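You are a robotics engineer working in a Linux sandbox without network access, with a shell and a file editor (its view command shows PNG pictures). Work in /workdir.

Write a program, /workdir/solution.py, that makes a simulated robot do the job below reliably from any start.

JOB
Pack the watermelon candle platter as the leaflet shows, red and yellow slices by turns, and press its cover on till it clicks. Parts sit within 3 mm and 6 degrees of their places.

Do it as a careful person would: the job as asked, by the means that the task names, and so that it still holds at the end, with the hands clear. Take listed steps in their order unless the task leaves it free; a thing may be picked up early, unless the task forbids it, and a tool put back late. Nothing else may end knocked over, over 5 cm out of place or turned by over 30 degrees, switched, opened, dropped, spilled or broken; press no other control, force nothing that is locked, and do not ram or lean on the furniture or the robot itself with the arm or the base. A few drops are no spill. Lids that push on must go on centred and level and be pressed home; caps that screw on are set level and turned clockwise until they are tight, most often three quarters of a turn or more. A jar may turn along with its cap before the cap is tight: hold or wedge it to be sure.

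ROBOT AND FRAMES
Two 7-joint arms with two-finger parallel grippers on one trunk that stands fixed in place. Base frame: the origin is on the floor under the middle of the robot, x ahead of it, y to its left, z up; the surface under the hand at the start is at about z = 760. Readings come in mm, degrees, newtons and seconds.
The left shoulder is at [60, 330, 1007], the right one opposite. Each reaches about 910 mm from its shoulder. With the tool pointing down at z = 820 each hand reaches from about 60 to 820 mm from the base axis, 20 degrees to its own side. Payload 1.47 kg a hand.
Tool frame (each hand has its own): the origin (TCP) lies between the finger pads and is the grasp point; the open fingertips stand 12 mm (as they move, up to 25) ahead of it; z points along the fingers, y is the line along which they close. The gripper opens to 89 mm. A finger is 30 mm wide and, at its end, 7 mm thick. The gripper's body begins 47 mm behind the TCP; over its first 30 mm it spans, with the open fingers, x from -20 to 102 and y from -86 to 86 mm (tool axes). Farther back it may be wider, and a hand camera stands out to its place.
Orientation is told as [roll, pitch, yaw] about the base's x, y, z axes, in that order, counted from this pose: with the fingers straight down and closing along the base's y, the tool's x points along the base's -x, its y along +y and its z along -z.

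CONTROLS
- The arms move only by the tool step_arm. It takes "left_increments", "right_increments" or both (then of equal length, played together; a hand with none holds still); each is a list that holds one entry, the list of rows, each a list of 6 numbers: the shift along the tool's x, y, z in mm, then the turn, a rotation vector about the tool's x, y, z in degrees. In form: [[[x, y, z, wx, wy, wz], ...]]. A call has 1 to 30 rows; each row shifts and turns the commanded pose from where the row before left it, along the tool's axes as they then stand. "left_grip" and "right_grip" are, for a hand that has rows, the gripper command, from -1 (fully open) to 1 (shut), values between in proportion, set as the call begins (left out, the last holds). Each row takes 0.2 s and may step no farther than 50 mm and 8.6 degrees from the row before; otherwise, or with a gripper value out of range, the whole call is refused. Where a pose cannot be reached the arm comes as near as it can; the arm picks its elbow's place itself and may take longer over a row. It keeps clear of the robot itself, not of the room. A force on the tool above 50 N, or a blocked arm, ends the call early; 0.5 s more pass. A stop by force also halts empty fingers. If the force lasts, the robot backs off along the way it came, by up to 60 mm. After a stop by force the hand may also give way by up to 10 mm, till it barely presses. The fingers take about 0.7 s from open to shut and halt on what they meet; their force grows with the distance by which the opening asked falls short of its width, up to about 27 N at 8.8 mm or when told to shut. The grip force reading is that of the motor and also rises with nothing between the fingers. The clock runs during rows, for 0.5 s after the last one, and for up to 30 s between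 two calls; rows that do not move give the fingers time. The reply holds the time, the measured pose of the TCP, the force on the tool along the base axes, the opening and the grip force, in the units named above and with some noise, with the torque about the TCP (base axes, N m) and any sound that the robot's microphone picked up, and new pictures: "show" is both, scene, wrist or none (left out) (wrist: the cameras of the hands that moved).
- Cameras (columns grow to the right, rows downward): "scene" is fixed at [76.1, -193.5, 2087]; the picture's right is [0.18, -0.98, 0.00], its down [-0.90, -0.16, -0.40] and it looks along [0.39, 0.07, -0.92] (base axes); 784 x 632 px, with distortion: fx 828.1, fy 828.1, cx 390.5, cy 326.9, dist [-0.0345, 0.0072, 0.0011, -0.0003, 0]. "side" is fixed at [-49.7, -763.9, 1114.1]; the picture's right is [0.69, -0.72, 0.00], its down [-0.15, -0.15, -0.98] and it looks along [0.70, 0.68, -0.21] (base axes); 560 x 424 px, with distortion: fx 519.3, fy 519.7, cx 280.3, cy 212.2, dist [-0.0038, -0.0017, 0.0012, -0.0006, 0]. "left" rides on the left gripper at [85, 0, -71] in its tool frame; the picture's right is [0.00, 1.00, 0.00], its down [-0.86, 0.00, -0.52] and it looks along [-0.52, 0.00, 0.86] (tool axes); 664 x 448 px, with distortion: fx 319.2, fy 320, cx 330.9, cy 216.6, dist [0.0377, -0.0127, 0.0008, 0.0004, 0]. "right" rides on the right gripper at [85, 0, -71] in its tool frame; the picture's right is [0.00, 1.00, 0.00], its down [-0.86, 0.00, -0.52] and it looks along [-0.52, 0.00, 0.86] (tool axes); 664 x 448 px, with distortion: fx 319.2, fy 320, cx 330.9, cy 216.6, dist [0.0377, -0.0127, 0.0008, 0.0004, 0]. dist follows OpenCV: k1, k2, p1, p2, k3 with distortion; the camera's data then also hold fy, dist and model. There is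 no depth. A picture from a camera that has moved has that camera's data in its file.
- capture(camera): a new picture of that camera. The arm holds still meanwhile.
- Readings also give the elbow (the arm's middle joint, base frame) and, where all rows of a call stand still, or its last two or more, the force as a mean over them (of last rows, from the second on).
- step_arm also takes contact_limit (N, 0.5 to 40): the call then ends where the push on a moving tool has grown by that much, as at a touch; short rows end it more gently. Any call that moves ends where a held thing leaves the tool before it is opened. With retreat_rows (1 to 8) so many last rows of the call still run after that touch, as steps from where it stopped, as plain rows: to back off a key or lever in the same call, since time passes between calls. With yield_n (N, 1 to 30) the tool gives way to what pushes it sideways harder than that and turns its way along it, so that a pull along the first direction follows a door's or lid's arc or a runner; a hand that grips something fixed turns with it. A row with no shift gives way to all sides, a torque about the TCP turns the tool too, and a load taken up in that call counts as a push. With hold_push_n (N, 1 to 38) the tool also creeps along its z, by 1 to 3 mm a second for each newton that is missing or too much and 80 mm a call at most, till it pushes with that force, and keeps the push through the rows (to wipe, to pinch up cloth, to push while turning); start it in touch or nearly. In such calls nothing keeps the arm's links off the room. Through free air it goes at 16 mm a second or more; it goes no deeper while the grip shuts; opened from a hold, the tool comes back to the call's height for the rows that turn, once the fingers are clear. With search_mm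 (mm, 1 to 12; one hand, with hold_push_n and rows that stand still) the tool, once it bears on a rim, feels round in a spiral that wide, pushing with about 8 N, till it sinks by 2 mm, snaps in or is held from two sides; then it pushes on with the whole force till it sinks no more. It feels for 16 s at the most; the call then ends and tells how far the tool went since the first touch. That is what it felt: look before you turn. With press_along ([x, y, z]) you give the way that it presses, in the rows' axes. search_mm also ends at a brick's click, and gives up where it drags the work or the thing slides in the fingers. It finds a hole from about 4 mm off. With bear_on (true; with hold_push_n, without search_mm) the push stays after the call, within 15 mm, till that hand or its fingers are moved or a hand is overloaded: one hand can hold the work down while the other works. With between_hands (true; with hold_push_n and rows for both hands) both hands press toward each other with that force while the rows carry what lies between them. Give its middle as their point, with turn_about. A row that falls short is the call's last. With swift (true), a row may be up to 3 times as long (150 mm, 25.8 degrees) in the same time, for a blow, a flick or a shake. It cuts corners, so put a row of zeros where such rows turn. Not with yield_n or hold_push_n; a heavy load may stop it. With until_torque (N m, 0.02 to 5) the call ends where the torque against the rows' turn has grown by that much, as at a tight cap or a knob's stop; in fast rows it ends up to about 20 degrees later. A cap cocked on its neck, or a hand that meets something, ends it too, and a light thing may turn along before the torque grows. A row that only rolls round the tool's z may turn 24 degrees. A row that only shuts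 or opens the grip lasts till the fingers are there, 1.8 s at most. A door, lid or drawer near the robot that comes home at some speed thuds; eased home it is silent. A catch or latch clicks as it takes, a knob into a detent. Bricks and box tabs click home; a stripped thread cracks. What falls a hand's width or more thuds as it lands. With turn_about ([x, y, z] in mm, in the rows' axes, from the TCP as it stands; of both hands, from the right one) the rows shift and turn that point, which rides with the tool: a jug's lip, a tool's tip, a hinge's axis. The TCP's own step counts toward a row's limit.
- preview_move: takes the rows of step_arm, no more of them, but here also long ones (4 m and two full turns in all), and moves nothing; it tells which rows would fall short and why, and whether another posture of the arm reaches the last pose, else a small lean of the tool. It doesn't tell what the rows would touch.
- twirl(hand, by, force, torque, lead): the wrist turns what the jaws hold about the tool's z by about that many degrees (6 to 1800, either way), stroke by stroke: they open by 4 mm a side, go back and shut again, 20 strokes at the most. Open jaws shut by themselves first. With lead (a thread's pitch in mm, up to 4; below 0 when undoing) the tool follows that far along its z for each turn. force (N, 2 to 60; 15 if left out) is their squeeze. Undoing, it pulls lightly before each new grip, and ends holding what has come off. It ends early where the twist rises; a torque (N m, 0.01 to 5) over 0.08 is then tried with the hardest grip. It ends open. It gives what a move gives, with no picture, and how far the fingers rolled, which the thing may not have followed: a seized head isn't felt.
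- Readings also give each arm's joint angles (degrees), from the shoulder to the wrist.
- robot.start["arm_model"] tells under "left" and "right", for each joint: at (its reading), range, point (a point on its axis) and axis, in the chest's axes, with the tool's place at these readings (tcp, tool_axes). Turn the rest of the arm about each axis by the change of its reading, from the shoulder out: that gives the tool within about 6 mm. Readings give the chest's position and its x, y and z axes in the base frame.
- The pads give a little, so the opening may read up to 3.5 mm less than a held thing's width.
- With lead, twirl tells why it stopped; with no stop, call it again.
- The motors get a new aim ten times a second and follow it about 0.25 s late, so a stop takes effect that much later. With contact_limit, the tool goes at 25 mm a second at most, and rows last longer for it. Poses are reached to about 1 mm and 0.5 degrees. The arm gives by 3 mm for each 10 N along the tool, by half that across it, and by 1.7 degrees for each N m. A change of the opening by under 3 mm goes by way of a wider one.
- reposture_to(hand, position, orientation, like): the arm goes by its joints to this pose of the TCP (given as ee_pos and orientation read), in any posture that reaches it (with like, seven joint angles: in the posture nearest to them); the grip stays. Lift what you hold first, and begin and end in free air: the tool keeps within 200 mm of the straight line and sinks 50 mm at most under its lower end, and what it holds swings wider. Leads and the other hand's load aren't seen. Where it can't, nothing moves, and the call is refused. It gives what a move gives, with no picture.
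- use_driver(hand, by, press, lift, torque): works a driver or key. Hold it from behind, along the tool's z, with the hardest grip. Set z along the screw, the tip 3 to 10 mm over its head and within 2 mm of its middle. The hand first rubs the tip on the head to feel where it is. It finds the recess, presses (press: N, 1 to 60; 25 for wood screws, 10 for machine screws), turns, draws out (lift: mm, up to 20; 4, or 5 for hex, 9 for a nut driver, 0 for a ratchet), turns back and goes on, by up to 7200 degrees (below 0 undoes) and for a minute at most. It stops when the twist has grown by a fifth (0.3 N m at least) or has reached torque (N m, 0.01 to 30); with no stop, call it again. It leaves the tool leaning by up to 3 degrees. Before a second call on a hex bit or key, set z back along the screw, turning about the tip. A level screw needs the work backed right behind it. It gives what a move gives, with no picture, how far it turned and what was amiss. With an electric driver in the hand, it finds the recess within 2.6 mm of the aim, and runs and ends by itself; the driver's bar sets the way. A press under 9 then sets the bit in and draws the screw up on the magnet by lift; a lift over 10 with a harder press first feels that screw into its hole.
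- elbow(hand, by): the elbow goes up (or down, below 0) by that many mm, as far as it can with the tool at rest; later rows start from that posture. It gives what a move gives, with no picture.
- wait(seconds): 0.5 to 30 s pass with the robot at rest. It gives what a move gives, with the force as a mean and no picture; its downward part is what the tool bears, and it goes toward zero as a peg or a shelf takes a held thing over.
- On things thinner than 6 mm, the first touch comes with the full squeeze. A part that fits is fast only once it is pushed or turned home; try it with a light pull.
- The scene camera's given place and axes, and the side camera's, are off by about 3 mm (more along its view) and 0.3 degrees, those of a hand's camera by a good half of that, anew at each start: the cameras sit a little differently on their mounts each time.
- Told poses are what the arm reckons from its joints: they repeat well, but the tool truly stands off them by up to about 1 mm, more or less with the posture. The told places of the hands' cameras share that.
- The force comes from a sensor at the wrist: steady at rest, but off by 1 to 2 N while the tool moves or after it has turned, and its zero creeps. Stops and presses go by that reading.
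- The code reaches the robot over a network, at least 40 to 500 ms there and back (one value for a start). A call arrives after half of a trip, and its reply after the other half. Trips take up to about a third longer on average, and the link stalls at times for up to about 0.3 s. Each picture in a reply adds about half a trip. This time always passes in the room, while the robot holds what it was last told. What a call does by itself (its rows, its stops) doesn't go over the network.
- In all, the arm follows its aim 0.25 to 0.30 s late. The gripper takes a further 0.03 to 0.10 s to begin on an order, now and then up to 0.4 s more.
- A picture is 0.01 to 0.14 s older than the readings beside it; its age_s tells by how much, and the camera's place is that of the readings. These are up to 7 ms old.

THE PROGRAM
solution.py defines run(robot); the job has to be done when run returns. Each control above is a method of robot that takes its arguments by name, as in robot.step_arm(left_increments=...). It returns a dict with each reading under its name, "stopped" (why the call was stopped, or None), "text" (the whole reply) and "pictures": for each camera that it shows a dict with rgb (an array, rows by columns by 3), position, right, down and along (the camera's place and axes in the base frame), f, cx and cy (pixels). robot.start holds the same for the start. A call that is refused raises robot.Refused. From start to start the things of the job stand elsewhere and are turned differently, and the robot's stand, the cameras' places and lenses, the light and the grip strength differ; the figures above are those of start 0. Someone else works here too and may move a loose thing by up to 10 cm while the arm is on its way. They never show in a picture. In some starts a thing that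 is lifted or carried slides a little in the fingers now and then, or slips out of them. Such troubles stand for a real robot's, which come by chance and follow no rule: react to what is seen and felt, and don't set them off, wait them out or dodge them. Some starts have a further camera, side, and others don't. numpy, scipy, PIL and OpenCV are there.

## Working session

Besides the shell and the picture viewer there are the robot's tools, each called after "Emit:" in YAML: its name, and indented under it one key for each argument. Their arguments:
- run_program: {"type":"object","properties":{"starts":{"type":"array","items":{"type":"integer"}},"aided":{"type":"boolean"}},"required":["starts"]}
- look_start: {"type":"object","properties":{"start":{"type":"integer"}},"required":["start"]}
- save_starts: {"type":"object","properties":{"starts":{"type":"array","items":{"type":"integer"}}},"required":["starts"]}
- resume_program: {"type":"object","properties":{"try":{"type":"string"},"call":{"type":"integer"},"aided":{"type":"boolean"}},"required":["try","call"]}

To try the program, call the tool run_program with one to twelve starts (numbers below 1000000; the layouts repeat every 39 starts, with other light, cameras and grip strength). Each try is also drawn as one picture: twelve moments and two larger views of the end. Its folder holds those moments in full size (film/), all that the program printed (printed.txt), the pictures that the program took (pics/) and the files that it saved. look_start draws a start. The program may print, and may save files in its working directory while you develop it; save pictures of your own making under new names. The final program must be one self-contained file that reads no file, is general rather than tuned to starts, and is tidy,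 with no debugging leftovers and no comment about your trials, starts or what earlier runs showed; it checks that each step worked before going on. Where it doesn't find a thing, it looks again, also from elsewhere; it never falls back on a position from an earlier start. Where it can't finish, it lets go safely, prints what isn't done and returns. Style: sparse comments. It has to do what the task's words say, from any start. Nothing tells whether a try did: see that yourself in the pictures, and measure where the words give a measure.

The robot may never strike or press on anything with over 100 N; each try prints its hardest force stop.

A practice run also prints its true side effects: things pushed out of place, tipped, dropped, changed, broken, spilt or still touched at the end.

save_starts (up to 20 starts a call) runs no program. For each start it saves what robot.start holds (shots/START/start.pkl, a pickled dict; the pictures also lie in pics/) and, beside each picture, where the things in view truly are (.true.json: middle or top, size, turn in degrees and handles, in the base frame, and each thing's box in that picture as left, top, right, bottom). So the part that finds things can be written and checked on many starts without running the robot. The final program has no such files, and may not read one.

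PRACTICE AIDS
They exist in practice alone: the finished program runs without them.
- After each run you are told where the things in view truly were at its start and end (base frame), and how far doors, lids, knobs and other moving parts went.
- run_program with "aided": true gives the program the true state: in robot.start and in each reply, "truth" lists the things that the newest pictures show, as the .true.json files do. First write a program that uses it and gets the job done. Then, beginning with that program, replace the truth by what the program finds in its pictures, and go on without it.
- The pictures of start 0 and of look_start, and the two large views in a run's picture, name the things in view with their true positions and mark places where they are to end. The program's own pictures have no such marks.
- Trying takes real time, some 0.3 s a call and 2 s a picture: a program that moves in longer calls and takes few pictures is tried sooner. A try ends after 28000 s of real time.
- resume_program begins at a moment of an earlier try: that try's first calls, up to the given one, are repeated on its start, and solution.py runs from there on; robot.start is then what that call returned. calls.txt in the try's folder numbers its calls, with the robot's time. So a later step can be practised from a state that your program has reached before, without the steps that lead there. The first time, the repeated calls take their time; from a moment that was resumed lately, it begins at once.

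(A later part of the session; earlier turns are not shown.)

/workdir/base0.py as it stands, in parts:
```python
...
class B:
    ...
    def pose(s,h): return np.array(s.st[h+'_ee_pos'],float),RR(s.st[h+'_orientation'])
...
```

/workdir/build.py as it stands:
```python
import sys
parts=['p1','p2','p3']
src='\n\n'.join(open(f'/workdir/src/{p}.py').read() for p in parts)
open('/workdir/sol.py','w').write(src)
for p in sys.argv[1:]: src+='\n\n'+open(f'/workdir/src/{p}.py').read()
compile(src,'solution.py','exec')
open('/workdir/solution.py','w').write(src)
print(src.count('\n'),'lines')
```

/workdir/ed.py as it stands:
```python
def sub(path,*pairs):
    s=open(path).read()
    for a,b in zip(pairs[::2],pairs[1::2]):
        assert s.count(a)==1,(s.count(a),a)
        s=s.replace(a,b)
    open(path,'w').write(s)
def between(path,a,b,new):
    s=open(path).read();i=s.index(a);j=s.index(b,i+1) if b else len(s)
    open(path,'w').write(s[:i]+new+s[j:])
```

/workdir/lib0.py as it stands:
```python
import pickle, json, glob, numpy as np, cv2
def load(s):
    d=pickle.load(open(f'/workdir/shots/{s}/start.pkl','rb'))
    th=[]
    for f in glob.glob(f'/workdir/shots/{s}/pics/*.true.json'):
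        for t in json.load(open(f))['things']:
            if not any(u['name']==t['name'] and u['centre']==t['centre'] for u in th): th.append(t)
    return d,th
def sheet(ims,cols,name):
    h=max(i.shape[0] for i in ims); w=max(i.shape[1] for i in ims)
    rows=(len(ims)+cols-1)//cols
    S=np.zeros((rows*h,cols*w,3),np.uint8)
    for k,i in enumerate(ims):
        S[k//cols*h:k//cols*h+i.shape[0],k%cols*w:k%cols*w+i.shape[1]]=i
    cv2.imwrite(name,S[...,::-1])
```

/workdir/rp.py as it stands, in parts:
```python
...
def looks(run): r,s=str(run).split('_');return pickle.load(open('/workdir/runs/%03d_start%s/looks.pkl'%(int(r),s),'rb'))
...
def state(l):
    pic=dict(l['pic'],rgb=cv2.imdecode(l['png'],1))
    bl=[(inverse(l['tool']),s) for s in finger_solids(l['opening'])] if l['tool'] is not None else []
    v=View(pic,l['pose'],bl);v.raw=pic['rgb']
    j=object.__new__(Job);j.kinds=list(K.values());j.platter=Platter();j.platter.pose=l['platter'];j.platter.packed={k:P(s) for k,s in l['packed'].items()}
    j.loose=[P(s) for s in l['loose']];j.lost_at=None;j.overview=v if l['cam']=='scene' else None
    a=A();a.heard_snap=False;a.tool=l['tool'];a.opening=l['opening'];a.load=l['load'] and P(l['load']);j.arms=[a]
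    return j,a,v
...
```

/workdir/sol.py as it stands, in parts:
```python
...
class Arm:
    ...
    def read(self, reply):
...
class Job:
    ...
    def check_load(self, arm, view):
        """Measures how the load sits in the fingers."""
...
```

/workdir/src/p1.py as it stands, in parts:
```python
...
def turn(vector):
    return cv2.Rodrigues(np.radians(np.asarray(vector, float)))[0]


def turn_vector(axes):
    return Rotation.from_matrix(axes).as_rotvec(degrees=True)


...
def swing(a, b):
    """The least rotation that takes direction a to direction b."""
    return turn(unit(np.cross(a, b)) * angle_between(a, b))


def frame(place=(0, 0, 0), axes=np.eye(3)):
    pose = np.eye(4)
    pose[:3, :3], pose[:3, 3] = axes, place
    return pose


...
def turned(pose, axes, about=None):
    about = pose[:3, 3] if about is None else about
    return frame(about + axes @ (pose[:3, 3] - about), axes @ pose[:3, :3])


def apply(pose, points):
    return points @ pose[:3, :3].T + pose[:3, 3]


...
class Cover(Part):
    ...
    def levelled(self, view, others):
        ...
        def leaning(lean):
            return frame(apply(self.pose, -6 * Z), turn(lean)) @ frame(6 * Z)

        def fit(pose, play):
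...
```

```bash
cd /workdir && export OMP_NUM_THREADS=1 OPENBLAS_NUM_THREADS=1; grep -h "force on the tool" runs/022_start*/log.txt | grep -E " w [5-8][0-9]" | cut -c1-150; cat > e1.py <<'E'
from ed import sub
sub('src/p1.py','''            return frame(apply(self.pose, -6 * Z), turn(lean)) @ frame(6 * Z)
''','''            return turned(self.pose, turn(lean) @ swing(self.pose[:3, 2], Z), apply(self.pose, -6 * Z))
''')
E
python3 e1.py && python3 build.py dev && cat > t32.py <<'E'
from rp import *
L=looks('22_2228');j,a,v=state(L[46]);old=a.load.pose;j.check_load(a,v);print((a.load.pose-old)[:3,3],turn_vector(a.load.pose[:3,:3]@old[:3,:3].T),a.load.score)
# what the last look says about the closed cover
import glob
for f in sorted(glob.glob('runs/02[02]_*/log.txt')):
    t=open(f).read().split('\n');i=max(k for k,l in enumerate(t) if l.startswith('LOOK'));print(t[i][-48:-18],t[i+1][8:70])
E
python3 t32.py
```

```text
1630 lines
[-4.11 -0.43  1.95] [-2.83  0.44 -0.06] 0.7995195495840764
) 1.6s pla [556.7  12.5 760.3]  cov [556.9  12.3 862.8] y-0.0 t0.0 s0.79
) 1.6s pla [606.9 -86.7 759.9]  cov [607.3 -86.9 862. ] y-0.0 t0.0 s0.78
.4s pla [ 529.5 -139.   759.9]  cov [ 529.3 -138.6  862.2] y-0.0 t0.0 s0.83
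) 1.5s pla [690.7 -82.2 760.3]  cov [690.9 -82.3 863.1] y-0.0 t0.0 s0.77
4) 1.5s pla [701.6 -71.6 760.   cov [701.8 -71.7 862.5] y-0.0 t0.0 s0.72
.4s pla [ 697.4 -128.7  759.8]  cov [ 697.4 -129.   862.4] y0.0 t0.0 s0.81
) 1.5s pla [683.3  64.7 760.2]  cov [683.   64.5 863.1] y-0.0 t0.0 s0.74
8) 1.5s pla [649.6 -31.3 760.   cov [649.7 -31.2 862.4] y-0.0 t0.0 s0.71
1) 1.6s pla [639.1 -88.4 760.5  cov [639.3 -88.2 863.6] y-0.0 t0.0 s0.75
8) 1.5s pla [659.1  29.5 759.9  cov [659.2  30.1 862.5] y-0.0 t0.0 s0.78
) 1.6s pla [655.5  62.7 760.4]  cov [655.3  63.  862.8] y-0.0 t0.0 s0.75
) 1.5s pla [557.1 -47.3 759.8]  cov [557.1 -47.1 861.9] y-0.0 t0.0 s0.73
.5s pla [ 529.7 -140.   759.9]  cov [ 530.  -140.   862.2] y-0.0 t0.0 s0.84
) 1.4s pla [461.8 -99.1 760. ]  cov [461.9 -98.8 862.1] y-0.0 t0.0 s0.72
) 1.5s pla [537.5 -34.4 759.4]  cov [537.5 -34.3 861.7] y-0.0 t0.0 s0.72
2) 1.3s pla [553.8  90.4 760.4  cov [553.5  90.8 863. ] y-0.0 t0.0 s0.73
 0.5s pla [ 513.5 -132.7  760.  cov [ 513.7 -132.8  862.5] y-0.0 t0.0 s0.80
) 1.4s pla [595.1 -37.3 759.5]  cov [595.2 -37.  862.8] y0.0 t0.0 s0.74
.4s pla [ 579.9 -141.2  760.3]  cov [ 580.1 -141.2  862.7] y-0.0 t0.0 s0.79
.5s pla [ 621.3 -105.   760.3]  cov [ 621.3 -104.9  862.4] y-0.0 t0.0 s0.81
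9) 1.4s pla [560.8  63.1 758.9  cov [560.5  63.3 861. ] y-0.0 t0.0 s0.78
1.4s pla [ 538.2 -123.2  760.3  cov [ 538.2 -122.9  863.1] y-0.0 t0.0 s0.77
8) 1.4s pla [639.2  50.6 760.   cov [639.   50.7 862. ] y-0.0 t0.0 s0.71
7) 1.4s pla [556.2 -34.1 759.7  cov [556.5 -34.2 862.2] y-0.0 t0.0 s0.77
```

```bash
cd /workdir && python3 build.py && cp solution.py final_023.py && awk 'length>120' solution.py; grep -c "harness\|pickle\|truth" solution.py; python3 -c "import solution; print('ok')"; tail -5 solution.py; ls runs | grep -E "start(2730|2787|2827|2867|2907|2947|2989|3029|3069|3109|3149|3190)$"
```

```text
1547 lines
0
ok
        print("Not done: " + ", ".join(undone) if undone else "The platter is packed and its cover has clicked on.")


def run(robot):
    Job(robot).run()
```

Emit:
run_program:
  starts: [2730,2787,2827,2867,2907,2947,2989,3029,3069,3109,3149,3190]

```text
start 2730: the program ran to its end; ended at 337 s after 151 calls; force stops 0; side effects: none; picture: runs/023_start2730/film.png
truly, at the start (base frame, mm): round gift platter middle [644.0, -106.0, 772.0], turned -95.0 degrees; round white candle middle [499.0, -327.0, 796.0], turned 131.0 degrees; red slice candle middle [489.0, 122.0, 785.0], turned 95.0 degrees; yellow slice candle middle [442.0, 12.0, 781.0], turned -26.0 degrees; red slice candle middle [735.0, 34.0, 783.0], turned 89.0 degrees; yellow slice candle middle [615.0, 133.0, 785.0], turned 15.0 degrees; red slice candle middle [549.0, 30.0, 785.0], turned -80.0 degrees; yellow slice candle middle [699.0, 156.0, 785.0], turned -59.0 degrees; clear platter cover middle [656.0, -343.0, 813.0], turned -117.0 degrees; platter cover board middle [605.0, -361.0, 764.0], turned -93.0 degrees; slice candle board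 middle [592.0, 104.0, 764.0], turned -89.0 degrees
truly, at the end (base frame, mm): round gift platter middle [645.0, -107.0, 772.0], turned -94.0 degrees; round white candle middle [644.0, -107.0, 801.0], turned 158.0 degrees; red slice candle middle [606.0, -81.0, 790.0], turned 145.0 degrees; yellow slice candle middle [684.0, -132.0, 790.0], turned -33.0 degrees; red slice candle middle [686.0, -86.0, 790.0], turned 27.0 degrees; yellow slice candle middle [649.0, -61.0, 790.0], turned 86.0 degrees; red slice candle middle [642.0, -154.0, 790.0], turned -93.0 degrees; yellow slice candle middle [603.0, -128.0, 790.0], turned -153.0 degrees; clear platter cover middle [645.0, -107.0, 819.0], turned -90.0 degrees; kitchen scale tare button middle [464.0, 625.0, 779.0], slid to -0.0 (shut 0.0, open 2.0); kitchen scale middle [550.0, 680.0, 769.0], turned -90.0 degrees; sponge middle [525.0, -780.0, 776.0]; platter cover board middle [605.0, -361.0, 764.0], turned -93.0 degrees
truly, parts that move: kitchen scale tare button slides from 0 (shut) to 2 (open) mm: -0 at the start, -0 to -0 on the way, -0 at the end
The platter is packed and its cover has clicked on.

start 2787: the program ran to its end; ended at 266 s after 140 calls; force stops 0; side effects: none; picture: runs/023_start2787/film.png
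truly, at the start (base frame, mm): round gift platter middle [598.0, -9.0, 772.0], turned -87.0 degrees; round white candle middle [450.0, -222.0, 796.0], turned -13.0 degrees; red slice candle middle [456.0, 276.0, 785.0], turned 0.0 degrees; yellow slice candle middle [423.0, 70.0, 776.0], turned 19.0 degrees; red slice candle middle [628.0, 164.0, 785.0], turned 147.0 degrees; yellow slice candle middle [539.0, 290.0, 785.0], turned 91.0 degrees; red slice candle middle [531.0, 197.0, 785.0], turned -83.0 degrees; yellow slice candle middle [674.0, 241.0, 783.0], turned 105.0 degrees; clear platter cover middle [576.0, -232.0, 813.0], turned -168.0 degrees; platter cover board middle [549.0, -269.0, 764.0], turned -83.0 degrees; slice candle board middle [535.0, 244.0, 764.0], turned -95.0 degrees
truly, at the end (base frame, mm): round gift platter middle [598.0, -9.0, 772.0], turned -87.0 degrees; round white candle middle [598.0, -10.0, 801.0], turned 20.0 degrees; red slice candle middle [640.0, -31.0, 790.0], turned -27.0 degrees; yellow slice candle middle [601.0, -55.0, 790.0], turned -87.0 degrees; red slice candle middle [596.0, 37.0, 790.0], turned 92.0 degrees; yellow slice candle middle [638.0, 16.0, 790.0], turned 32.0 degrees; red slice candle middle [559.0, -35.0, 790.0], turned -147.0 degrees; yellow slice candle middle [556.0, 11.0, 790.0], turned 152.0 degrees; clear platter cover middle [598.0, -9.0, 819.0], turned -136.0 degrees; kitchen scale tare button middle [414.0, 725.0, 779.0], slid to -0.0 (shut 0.0, open 2.0); sponge middle [475.0, -680.0, 776.0]; kitchen scale middle [500.0, 780.0, 769.0], turned -90.0 degrees; candle snuffer middle [507.0, -820.0, 775.0], turned 174.0 degrees; platter cover board middle [549.0, -269.0, 764.0], turned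 -83.0 degrees; slice candle board middle [535.0, 244.0, 764.0], turned -95.0 degrees
truly, parts that move: kitchen scale tare button slides from 0 (shut) to 2 (open) mm: -0 at the start, -0 to -0 on the way, -0 at the end
The platter is packed and its cover has clicked on.

start 2827: the program ran to its end; ended at 291 s after 143 calls; force stops 0; side effects: none; picture: runs/023_start2827/film.png
truly, at the start (base frame, mm): round gift platter middle [506.0, -93.0, 772.0], turned 0.0 degrees; round white candle middle [394.0, -248.0, 796.0], turned 60.0 degrees; red slice candle middle [395.0, 171.0, 785.0], turned -73.0 degrees; yellow slice candle middle [436.0, 73.0, 785.0], turned -54.0 degrees; red slice candle middle [613.0, 108.0, 785.0], turned -164.0 degrees; yellow slice candle middle [515.0, 325.0, 776.0], turned 175.0 degrees; red slice candle middle [525.0, 174.0, 785.0], turned -3.0 degrees; yellow slice candle middle [598.0, 266.0, 785.0], turned 48.0 degrees; clear platter cover middle [553.0, -334.0, 813.0], turned -94.0 degrees; slice candle board middle [516.0, 180.0, 764.0], turned -81.0 degrees; platter cover board middle [513.0, -331.0, 764.0], turned -94.0 degrees; craft stick middle [670.0, 385.0, 761.0], turned -92.0 degrees; craft stick middle [683.0, 374.0, 761.0], turned -92.0 degrees; platter leaflet middle [829.0, -247.0, 893.0], turned -89.0 degrees; craft stick middle [712.0, 369.0, 761.0], turned -88.0 degrees
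truly, at the end (base frame, mm): round gift platter middle [506.0, -93.0, 772.0], turned 0.0 degrees; round white candle middle [505.0, -93.0, 801.0], turned 91.0 degrees; red slice candle middle [529.0, -133.0, 790.0], turned -60.0 degrees; yellow slice candle middle [482.0, -132.0, 790.0], turned -121.0 degrees; red slice candle middle [459.0, -92.0, 790.0], turned 180.0 degrees; yellow slice candle middle [552.0, -94.0, 790.0], turned -1.0 degrees; red slice candle middle [530.0, -53.0, 790.0], turned 60.0 degrees; yellow slice candle middle [483.0, -53.0, 790.0], turned 119.0 degrees; clear platter cover middle [506.0, -93.0, 819.0], turned -65.0 degrees; sponge middle [425.0, -730.0, 776.0]; kitchen scale middle [450.0, 730.0, 769.0], turned -90.0 degrees; platter cover board middle [513.0, -331.0, 764.0], turned -94.0 degrees
The platter is packed and its cover has clicked on.

start 2867: the program ran to its end; ended at 391 s after 173 calls; force stops 0; side effects: none; picture: runs/023_start2867/film.png
truly, at the start (base frame, mm): round gift platter middle [564.0, -65.0, 772.0], turned -83.0 degrees; round white candle middle [386.0, -264.0, 787.0], turned -170.0 degrees; red slice candle middle [409.0, 244.0, 783.0], turned 130.0 degrees; yellow slice candle middle [433.0, 92.0, 785.0], turned 58.0 degrees; red slice candle middle [640.0, 88.0, 785.0], turned 150.0 degrees; yellow slice candle middle [539.0, 322.0, 776.0], turned -30.0 degrees; red slice candle middle [551.0, 176.0, 785.0], turned 165.0 degrees; yellow slice candle middle [676.0, 279.0, 783.0], turned 89.0 degrees; clear platter cover middle [596.0, -315.0, 813.0], turned 159.0 degrees; slice candle board middle [551.0, 167.0, 764.0], turned -88.0 degrees; platter cover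 board middle [573.0, -319.0, 764.0], turned -102.0 degrees
truly, at the end (base frame, mm): round gift platter middle [564.0, -65.0, 772.0], turned -83.0 degrees; round white candle middle [564.0, -65.0, 801.0], turned -133.0 degrees; red slice candle middle [521.0, -46.0, 790.0], turned 156.0 degrees; yellow slice candle middle [607.0, -82.0, 790.0], turned -23.0 degrees; red slice candle middle [602.0, -37.0, 790.0], turned 37.0 degrees; yellow slice candle middle [528.0, -93.0, 790.0], turned -143.0 degrees; red slice candle middle [570.0, -111.0, 790.0], turned -83.0 degrees; yellow slice candle middle [559.0, -19.0, 790.0], turned 96.0 degrees; clear platter cover middle [564.0, -65.0, 819.0], turned -164.0 degrees; kitchen scale tare button middle [414.0, 675.0, 779.0], slid to -0.0 (shut 0.0, open 2.0); sponge middle [475.0, -730.0, 776.0]; kitchen scale middle [500.0, 730.0, 769.0], turned -90.0 degrees; platter cover board middle [573.0, -319.0, 764.0], turned -102.0 degrees
truly, parts that move: kitchen scale tare button slides from 0 (shut) to 2 (open) mm: -0 at the start, -0 to -0 on the way, -0 at the end
Setback: the yellow slice has shifted too far in the fingers
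Setback: the yellow slice slipped out of the fingers
The platter is packed and its cover has clicked on.

start 2907: the program ran to its end; ended at 291 s after 139 calls; force stops 0; side effects: none; picture: runs/023_start2907/film.png
truly, at the start (base frame, mm): round gift platter middle [442.0, -8.0, 772.0], turned -179.0 degrees; round white candle middle [365.0, -196.0, 796.0], turned -128.0 degrees; red slice candle middle [324.0, 314.0, 785.0], turned 180.0 degrees; yellow slice candle middle [324.0, 215.0, 785.0], turned 130.0 degrees; red slice candle middle [569.0, 190.0, 785.0], turned 25.0 degrees; yellow slice candle middle [422.0, 321.0, 785.0], turned -130.0 degrees; red slice candle middle [450.0, 231.0, 785.0], turned 72.0 degrees; yellow slice candle middle [541.0, 292.0, 785.0], turned 92.0 degrees; clear platter cover middle [513.0, -262.0, 813.0], turned -89.0 degrees; slice candle board middle [454.0, 261.0, 764.0], turned -85.0 degrees; platter cover board middle [473.0, -262.0, 764.0], turned -89.0 degrees; craft stick middle [620.0, 435.0, 761.0], turned -92.0 degrees; craft stick middle [633.0, 424.0, 761.0], turned -92.0 degrees; platter leaflet middle [749.0, -198.0, 893.0], turned -89.0 degrees; craft stick middle [662.0, 419.0, 761.0], turned -88.0 degrees; craft stick middle [647.0, 441.0, 761.0], turned -90.0 degrees
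truly, at the end (base frame, mm): round gift platter middle [442.0, -8.0, 772.0], turned -178.0 degrees; round white candle middle [442.0, -8.0, 801.0], turned -126.0 degrees; red slice candle middle [421.0, -49.0, 790.0], turned -119.0 degrees; yellow slice candle middle [466.0, -47.0, 790.0], turned -59.0 degrees; red slice candle middle [419.0, 32.0, 790.0], turned 121.0 degrees; yellow slice candle middle [397.0, -9.0, 790.0], turned -178.0 degrees; red slice candle middle [489.0, -7.0, 790.0], turned 1.0 degrees; yellow slice candle middle [465.0, 33.0, 790.0], turned 61.0 degrees; clear platter cover middle [442.0, -8.0, 819.0], turned -59.0 degrees; sponge middle [375.0, -680.0, 776.0]; kitchen scale middle [400.0, 780.0, 769.0], turned -90.0 degrees; slice candle board middle [454.0, 261.0, 764.0], turned -85.0 degrees; platter cover board middle [473.0, -262.0, 764.0], turned -89.0 degrees; craft stick middle [620.0, 435.0, 761.0], turned -92.0 degrees; spoon rest middle [625.0, -470.0, 774.0], turned -6.0 degrees; craft stick middle [633.0, 424.0, 761.0], turned -92.0 degrees
The platter is packed and its cover has clicked on.

start 2947: the program ran to its end; ended at 287 s after 144 calls; force stops 0; side effects: none; picture: runs/023_start2947/film.png
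truly, at the start (base frame, mm): round gift platter middle [536.0, -99.0, 772.0], turned 19.0 degrees; round white candle middle [381.0, -402.0, 796.0], turned 13.0 degrees; red slice candle middle [382.0, 155.0, 785.0], turned -81.0 degrees; yellow slice candle middle [377.0, 71.0, 783.0], turned -180.0 degrees; red slice candle middle [598.0, 111.0, 785.0], turned 39.0 degrees; yellow slice candle middle [468.0, 186.0, 785.0], turned -152.0 degrees; red slice candle middle [483.0, 102.0, 785.0], turned -88.0 degrees; yellow slice candle middle [624.0, 217.0, 785.0], turned 84.0 degrees; clear platter cover middle [561.0, -357.0, 813.0], turned 90.0 degrees; slice candle board middle [504.0, 156.0, 764.0], turned -82.0 degrees; platter cover board middle [495.0, -340.0, 764.0], turned -90.0 degrees
truly, at the end (base frame, mm): round gift platter middle [536.0, -99.0, 772.0], turned 19.0 degrees; round white candle middle [535.0, -98.0, 801.0], turned 30.0 degrees; red slice candle middle [571.0, -129.0, 790.0], turned -40.0 degrees; yellow slice candle middle [501.0, -67.0, 790.0], turned 138.0 degrees; red slice candle middle [545.0, -53.0, 790.0], turned 79.0 degrees; yellow slice candle middle [527.0, -144.0, 790.0], turned -101.0 degrees; red slice candle middle [492.0, -113.0, 790.0], turned -161.0 degrees; yellow slice candle middle [580.0, -84.0, 790.0], turned 19.0 degrees; clear platter cover middle [536.0, -99.0, 819.0], turned 109.0 degrees; sponge middle [425.0, -730.0, 776.0]; kitchen scale middle [450.0, 730.0, 769.0], turned -90.0 degrees; platter cover board middle [495.0, -340.0, 764.0], turned -90.0 degrees
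truly, parts that move: left hot plate heat dial turns from 210 (shut) to 0 (open) degrees: 210 at the start, 210 to 210 on the way, 210 at the end
The platter is packed and its cover has clicked on.

start 2989: the program ran to its end; ended at 257 s after 143 calls; force stops 0; side effects: none; picture: runs/023_start2989/film.png
truly, at the start (base frame, mm): round gift platter middle [634.0, -19.0, 772.0], turned -85.0 degrees; round white candle middle [489.0, -181.0, 796.0], turned -82.0 degrees; red slice candle middle [485.0, 313.0, 783.0], turned 49.0 degrees; yellow slice candle middle [481.0, 116.0, 785.0], turned -106.0 degrees; red slice candle middle [703.0, 157.0, 785.0], turned -156.0 degrees; yellow slice candle middle [577.0, 250.0, 785.0], turned 96.0 degrees; red slice candle middle [608.0, 139.0, 785.0], turned 126.0 degrees; yellow slice candle middle [714.0, 305.0, 783.0], turned 140.0 degrees; clear platter cover middle [652.0, -243.0, 813.0], turned -92.0 degrees; slice candle board middle [577.0, 203.0, 764.0], turned -90.0 degrees; platter cover board middle [612.0, -242.0, 764.0], turned -92.0 degrees
truly, at the end (base frame, mm): round gift platter middle [634.0, -19.0, 772.0], turned -85.0 degrees; round white candle middle [634.0, -18.0, 801.0], turned -79.0 degrees; red slice candle middle [593.0, 1.0, 790.0], turned 155.0 degrees; yellow slice candle middle [676.0, -39.0, 790.0], turned -25.0 degrees; red slice candle middle [639.0, -66.0, 790.0], turned -85.0 degrees; yellow slice candle middle [597.0, -46.0, 790.0], turned -146.0 degrees; red slice candle middle [673.0, 8.0, 790.0], turned 35.0 degrees; yellow slice candle middle [631.0, 27.0, 790.0], turned 94.0 degrees; clear platter cover middle [634.0, -19.0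, 819.0], turned -57.0 degrees; kitchen scale tare button middle [464.0, 725.0, 779.0], slid to -0.0 (shut 0.0, open 2.0); sponge middle [525.0, -680.0, 776.0]; kitchen scale middle [550.0, 780.0, 769.0], turned -90.0 degrees
truly, parts that move: kitchen scale tare button slides from 0 (shut) to 2 (open) mm: -0 at the start, -0 to -0 on the way, -0 at the end
The platter is packed and its cover has clicked on.

start 3029: the program ran to its end; ended at 315 s after 156 calls; force stops 0; side effects: none; picture: runs/023_start3029/film.png
truly, at the start (base frame, mm): round gift platter middle [496.0, 11.0, 772.0], turned 93.0 degrees; round white candle middle [369.0, -218.0, 796.0], turned -2.0 degrees; red slice candle middle [406.0, 355.0, 785.0], turned -91.0 degrees; yellow slice candle middle [375.0, 213.0, 785.0], turned -162.0 degrees; red slice candle middle [587.0, 165.0, 783.0], turned 95.0 degrees; yellow slice candle middle [498.0, 320.0, 785.0], turned 97.0 degrees; red slice candle middle [498.0, 164.0, 783.0], turned -156.0 degrees; yellow slice candle middle [614.0, 374.0, 785.0], turned 0.0 degrees; clear platter cover middle [539.0, -241.0, 813.0], turned -9.0 degrees; slice candle board middle [499.0, 273.0, 764.0], turned -89.0 degrees; platter cover board middle [473.0, -227.0, 764.0], turned -98.0 degrees
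truly, at the end (base frame, mm): round gift platter middle [496.0, 11.0, 772.0], turned 93.0 degrees; round white candle middle [495.0, 10.0, 801.0], turned 2.0 degrees; red slice candle middle [498.0, -36.0, 790.0], turned -88.0 degrees; yellow slice candle middle [457.0, -14.0, 790.0], turned -147.0 degrees; red slice candle middle [535.0, 36.0, 790.0], turned 32.0 degrees; yellow slice candle middle [493.0, 58.0, 790.0], turned 92.0 degrees; red slice candle middle [454.0, 33.0, 790.0], turned 153.0 degrees; yellow slice candle middle [537.0, -11.0, 790.0], turned -28.0 degrees; clear platter cover middle [496.0, 11.0, 819.0], turned 23.0 degrees; sponge middle [425.0, -630.0, 776.0]; candle snuffer middle [457.0, -770.0, 775.0], turned 174.0 degrees; slice candle board middle [499.0, 273.0, 764.0], turned -89.0 degrees; kitchen scale middle [450.0, 830.0, 769.0], turned -90.0 degrees; platter cover board middle [473.0, -227.0, 764.0], turned -98.0 degrees
truly, parts that move: kitchen scale tare button slides from 0 (shut) to 2 (open) mm: -0 at the start, -0 to -0 on the way, -0 at the end
Setback: the yellow slice has shifted too far in the fingers
The platter is packed and its cover has clicked on.

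start 3069: the program ran to its end; ended at 259 s after 142 calls; force stops 0; side effects: none; picture: runs/023_start3069/film.png
truly, at the start (base frame, mm): round gift platter middle [642.0, 42.0, 772.0], turned 7.0 degrees; round white candle middle [458.0, -199.0, 796.0], turned -68.0 degrees; red slice candle middle [528.0, 350.0, 785.0], turned 174.0 degrees; yellow slice candle middle [500.0, 232.0, 785.0], turned 169.0 degrees; red slice candle middle [721.0, 225.0, 785.0], turned 45.0 degrees; yellow slice candle middle [600.0, 323.0, 785.0], turned 97.0 degrees; red slice candle middle [602.0, 229.0, 785.0], turned -77.0 degrees; yellow slice candle middle [727.0, 341.0, 785.0], turned 163.0 degrees; clear platter cover middle [622.0, -238.0, 813.0], turned -88.0 degrees; slice candle board middle [601.0, 276.0, 764.0], turned -89.0 degrees; platter cover board middle [582.0, -240.0, 764.0], turned -88.0 degrees
truly, at the end (base frame, mm): round gift platter middle [642.0, 42.0, 772.0], turned 7.0 degrees; round white candle middle [642.0, 42.0, 801.0], turned -31.0 degrees; red slice candle middle [689.0, 47.0, 790.0], turned 7.0 degrees; yellow slice candle middle [597.0, 35.0, 790.0], turned -172.0 degrees; red slice candle middle [614.0, 79.0, 790.0], turned 127.0 degrees; yellow slice candle middle [661.0, 84.0, 790.0], turned 67.0 degrees; red slice candle middle [625.0, -2.0, 790.0], turned -112.0 degrees; yellow slice candle middle [670.0, 4.0, 790.0], turned -53.0 degrees; clear platter cover middle [642.0, 42.0, 819.0], turned -51.0 degrees; sponge middle [525.0, -630.0, 776.0]; kitchen scale tare button middle [464.0, 775.0, 779.0], slid to -0.0 (shut 0.0, open 2.0); candle snuffer middle [557.0, -770.0, 775.0], turned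 174.0 degrees
truly, parts that move: kitchen scale tare button slides from 0 (shut) to 2 (open) mm: -0 at the start, -0 to -0 on the way, -0 at the end
The platter is packed and its cover has clicked on.

start 3109: the program ran to its end; ended at 356 s after 157 calls; force stops 0; side effects: none; picture: runs/023_start3109/film.png
truly, at the start (base frame, mm): round gift platter middle [595.0, -135.0, 772.0], turned -90.0 degrees; round white candle middle [413.0, -340.0, 796.0], turned 118.0 degrees; red slice candle middle [408.0, 194.0, 783.0], turned -133.0 degrees; yellow slice candle middle [459.0, 39.0, 785.0], turned 37.0 degrees; red slice candle middle [687.0, 53.0, 782.0], turned 135.0 degrees; yellow slice candle middle [513.0, 188.0, 785.0], turned -34.0 degrees; red slice candle middle [590.0, 8.0, 776.0], turned -122.0 degrees; yellow slice candle middle [683.0, 215.0, 783.0], turned -2.0 degrees; clear platter cover middle [593.0, -359.0, 813.0], turned -46.0 degrees; slice candle board middle [545.0, 137.0, 764.0], turned -91.0 degrees; platter cover board middle [537.0, -394.0, 764.0], turned -91.0 degrees; craft stick middle [720.0, 335.0, 761.0], turned -92.0 degrees; craft stick middle [733.0, 324.0, 761.0], turned -92.0 degrees
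truly, at the end (base frame, mm): round gift platter middle [595.0, -135.0, 772.0], turned -90.0 degrees; round white candle middle [595.0, -135.0, 801.0], turned 147.0 degrees; red slice candle middle [555.0, -111.0, 790.0], turned 150.0 degrees; yellow slice candle middle [555.0, -157.0, 790.0], turned -151.0 degrees; red slice candle middle [636.0, -112.0, 790.0], turned 29.0 degrees; yellow slice candle middle [596.0, -88.0, 790.0], turned 89.0 degrees; red slice candle middle [595.0, -181.0, 790.0], turned -90.0 degrees; yellow slice candle middle [635.0, -159.0, 790.0], turned -31.0 degrees; clear platter cover middle [595.0, -135.0, 819.0], turned -16.0 degrees; kitchen scale middle [500.0, 680.0, 769.0], turned -90.0 degrees; platter cover board middle [537.0, -394.0, 764.0], turned -91.0 degrees; sponge middle [475.0, -780.0, 776.0]
truly, parts that move: kitchen scale tare button slides from 0 (shut) to 2 (open) mm: -0 at the start, -0 to -0 on the way, -0 at the end
The platter is packed and its cover has clicked on.

start 3149: the program ran to its end; ended at 309 s after 141 calls; force stops 0; side effects: none; picture: runs/023_start3149/film.png
truly, at the start (base frame, mm): round gift platter middle [661.0, 17.0, 772.0], turned 60.0 degrees; round white candle middle [501.0, -282.0, 796.0], turned 136.0 degrees; red slice candle middle [496.0, 319.0, 785.0], turned 10.0 degrees; yellow slice candle middle [437.0, 216.0, 776.0], turned 4.0 degrees; red slice candle middle [703.0, 211.0, 785.0], turned 23.0 degrees; yellow slice candle middle [606.0, 306.0, 785.0], turned 92.0 degrees; red slice candle middle [563.0, 225.0, 785.0], turned -159.0 degrees; yellow slice candle middle [695.0, 322.0, 785.0], turned 5.0 degrees; clear platter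 cover middle [635.0, -240.0, 813.0], turned -90.0 degrees; slice candle board middle [603.0, 259.0, 764.0], turned -94.0 degrees; platter cover board middle [595.0, -240.0, 764.0], turned -90.0 degrees
truly, at the end (base frame, mm): round gift platter middle [661.0, 17.0, 772.0], turned 60.0 degrees; round white candle middle [661.0, 17.0, 801.0], turned 165.0 degrees; red slice candle middle [638.0, 58.0, 790.0], turned 120.0 degrees; yellow slice candle middle [684.0, -23.0, 790.0], turned -60.0 degrees; red slice candle middle [708.0, 17.0, 790.0], turned 0.0 degrees; yellow slice candle middle [684.0, 57.0, 790.0], turned 59.0 degrees; red slice candle middle [637.0, -23.0, 790.0], turned -120.0 degrees; yellow slice candle middle [614.0, 18.0, 790.0], turned 179.0 degrees; clear platter cover middle [661.0, 17.0, 819.0], turned -61.0 degrees; sponge middle [525.0, -630.0, 776.0]; kitchen scale tare button middle [464.0, 775.0, 779.0], slid to -0.0 (shut 0.0, open 2.0)
truly, parts that move: kitchen scale tare button slides from 0 (shut) to 2 (open) mm: -0 at the start, -0 to -0 on the way, -0 at the end
The platter is packed and its cover has clicked on.

start 3190: the program ran to its end; ended at 323 s after 150 calls; force stops 0; side effects: none; picture: runs/023_start3190/film.png
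truly, at the start (base frame, mm): round gift platter middle [558.0, -40.0, 772.0], turned 95.0 degrees; round white candle middle [431.0, -258.0, 796.0], turned 96.0 degrees; red slice candle middle [409.0, 300.0, 784.0], turned -147.0 degrees; yellow slice candle middle [400.0, 178.0, 782.0], turned 154.0 degrees; red slice candle middle [657.0, 139.0, 785.0], turned 12.0 degrees; yellow slice candle middle [545.0, 267.0, 785.0], turned 96.0 degrees; red slice candle middle [533.0, 97.0, 781.0], turned 105.0 degrees; yellow slice candle middle [649.0, 286.0, 785.0], turned 38.0 degrees; clear platter cover middle [549.0, -257.0, 813.0], turned -180.0 degrees; slice candle board middle [545.0, 220.0, 764.0], turned -90.0 degrees; platter cover board middle [530.0, -254.0, 764.0], turned -93.0 degrees
truly, at the end (base frame, mm): round gift platter middle [558.0, -40.0, 772.0], turned 95.0 degrees; round white candle middle [557.0, -40.0, 801.0], turned 132.0 degrees; red slice candle middle [596.0, -14.0, 790.0], turned 36.0 degrees; yellow slice candle middle [520.0, -67.0, 790.0], turned -146.0 degrees; red slice candle middle [562.0, -86.0, 790.0], turned -83.0 degrees; yellow slice candle middle [553.0, 6.0, 790.0], turned 95.0 degrees; red slice candle middle [515.0, -20.0, 790.0], turned 155.0 degrees; yellow slice candle middle [599.0, -60.0, 790.0], turned -25.0 degrees; clear platter cover middle [558.0, -40.0, 819.0], turned -145.0 degrees; kitchen scale tare button middle [414.0, 725.0, 779.0], slid to -0.0 (shut 0.0, open 2.0); kitchen scale middle [500.0, 780.0, 769.0], turned -90.0 degrees; platter cover board middle [530.0, -254.0, 764.0], turned -93.0 degrees
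truly, parts that move: kitchen scale tare button slides from 0 (shut) to 2 (open) mm: -0 at the start, -0 to -0 on the way, -0 at the end
The platter is packed and its cover has clicked on.
```

```bash
cd /workdir && cat > t33.py <<'E'
import numpy as np
# start: platter x y yaw | candle | r y r y r y (x y yaw) | cover
T='''2730 645 -107 -94 644 -107 606 -81 145 684 -132 -33 686 -86 27 649 -61 86 642 -154 -93 603 -128 -153 645 -107
2787 598 -9 -87 598 -10 640 -31 -27 601 -55 -87 596 37 92 638 16 32 559 -35 -147 556 11 152 598 -9
2827 506 -93 0 505 -93 529 -133 -60 482 -132 -121 459 -92 180 552 -94 -1 530 -53 60 483 -53 119 506 -93
2867 564 -65 -83 564 -65 521 -46 156 607 -82 -23 602 -37 37 528 -93 -143 570 -111 -83 559 -19 96 564 -65
2907 442 -8 -178 442 -8 421 -49 -119 466 -47 -59 419 32 121 397 -9 -178 489 -7 1 465 33 61 442 -8
2947 536 -99 19 535 -98 571 -129 -40 501 -67 138 545 -53 79 527 -144 -101 492 -113 -161 580 -84 19 536 -99
2989 634 -19 -85 634 -18 593 1 155 676 -39 -25 639 -66 -85 597 -46 -146 673 8 35 631 27 94 634 -19
3029 496 11 93 495 10 498 -36 -88 457 -14 -147 535 36 32 493 58 92 454 33 153 537 -11 -28 496 11
3069 642 42 7 642 42 689 47 7 597 35 -172 614 79 127 661 84 67 625 -2 -112 670 4 -53 642 42
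3109 595 -135 -90 595 -135 555 -111 150 555 -157 -151 636 -112 29 596 -88 89 595 -181 -90 635 -159 -31 595 -135
3149 661 17 60 661 17 638 58 120 684 -23 -60 708 17 0 684 57 59 637 -23 -120 614 18 179 661 17
3190 558 -40 95 557 -40 596 -14 36 520 -67 -146 562 -86 -83 553 6 95 515 -20 155 599 -60 -25 558 -40'''
for l in T.split('\n'):
    v=np.array(l.split(),float);p,yaw=v[1:3],v[3];S=v[6:24].reshape(6,3)
    k=np.round((S[:,2]-yaw)/60);a=np.radians(yaw+60*k)
    d=np.linalg.norm(S[:,:2]-p-46*np.c_[np.cos(a),np.sin(a)],axis=1)
    print(int(v[0]),'slice %.1f mm %.0f deg'%(d.max(),abs(S[:,2]-yaw-60*k).max()),'by turns',len(set(k%6))==6 and len(set((k+np.arange(6))%2))==1,'candle %.1f cover %.1f'%(np.linalg.norm(v[4:6]-p),np.linalg.norm(v[24:]-p)))
E
python3 t33.py; cmp solution.py runs/023_start3190/solution.py && echo same
```

```text
2730 slice 1.1 mm 1 deg by turns True candle 1.0 cover 0.0
2787 slice 1.5 mm 1 deg by turns True candle 1.0 cover 0.0
2827 slice 1.4 mm 1 deg by turns True candle 1.0 cover 0.0
2867 slice 1.3 mm 1 deg by turns True candle 0.0 cover 0.0
2907 slice 1.7 mm 1 deg by turns True candle 0.0 cover 0.0
2947 slice 1.8 mm 1 deg by turns True candle 1.4 cover 0.0
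2989 slice 1.5 mm 1 deg by turns True candle 1.0 cover 0.0
3029 slice 1.5 mm 1 deg by turns True candle 1.4 cover 0.0
3069 slice 1.9 mm 1 deg by turns True candle 0.0 cover 0.0
3109 slice 1.4 mm 1 deg by turns True candle 0.0 cover 0.0
3149 slice 1.4 mm 1 deg by turns True candle 0.0 cover 0.0
3190 slice 1.4 mm 2 deg by turns True candle 1.0 cover 0.0
same
```

View /workdir/runs/023_start2867/film.png

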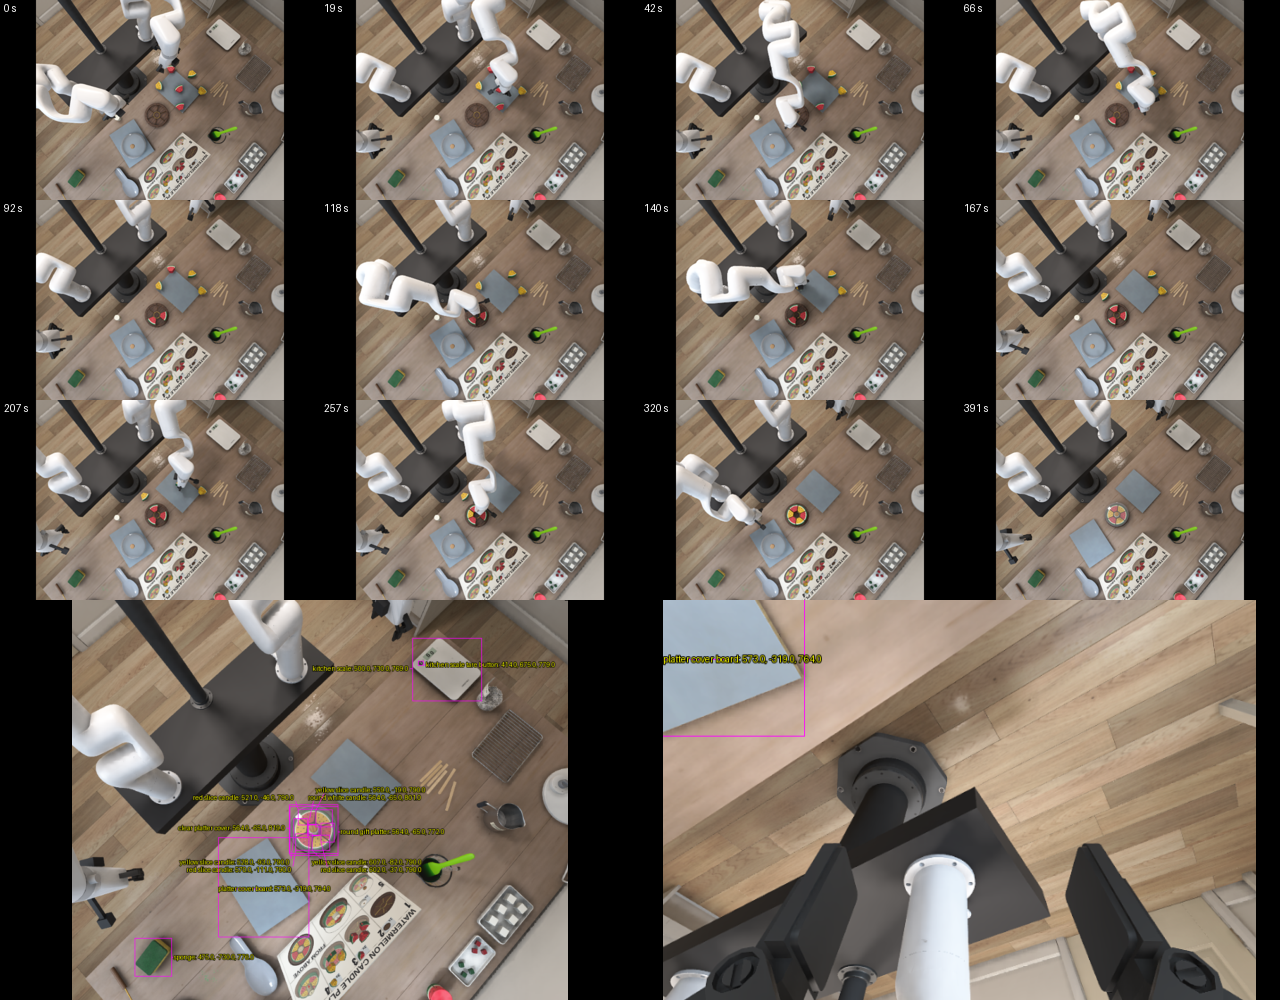

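```bash
cd /workdir && cmp solution.py final_023.py && echo same && python3 -m py_compile solution.py && echo compiles && wc -l solution.py && grep -nE "open\(|truth|pickle|imwrite|imread" solution.py; for d in runs/023_*; do echo "== $d"; grep -v '^\s*$' $d/printed.txt | head -12; done
```

```text
same
compiles
1547 solution.py
== runs/023_start2730
The platter is packed and its cover has clicked on.
== runs/023_start2787
The platter is packed and its cover has clicked on.
== runs/023_start2827
The platter is packed and its cover has clicked on.
== runs/023_start2867
Setback: the yellow slice has shifted too far in the fingers
Setback: the yellow slice slipped out of the fingers
The platter is packed and its cover has clicked on.
== runs/023_start2907
The platter is packed and its cover has clicked on.
== runs/023_start2947
The platter is packed and its cover has clicked on.
== runs/023_start2989
The platter is packed and its cover has clicked on.
== runs/023_start3029
Setback: the yellow slice has shifted too far in the fingers
The platter is packed and its cover has clicked on.
== runs/023_start3069
The platter is packed and its cover has clicked on.
== runs/023_start3109
The platter is packed and its cover has clicked on.
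== runs/023_start3149
The platter is packed and its cover has clicked on.
== runs/023_start3190
The platter is packed and its cover has clicked on.
```

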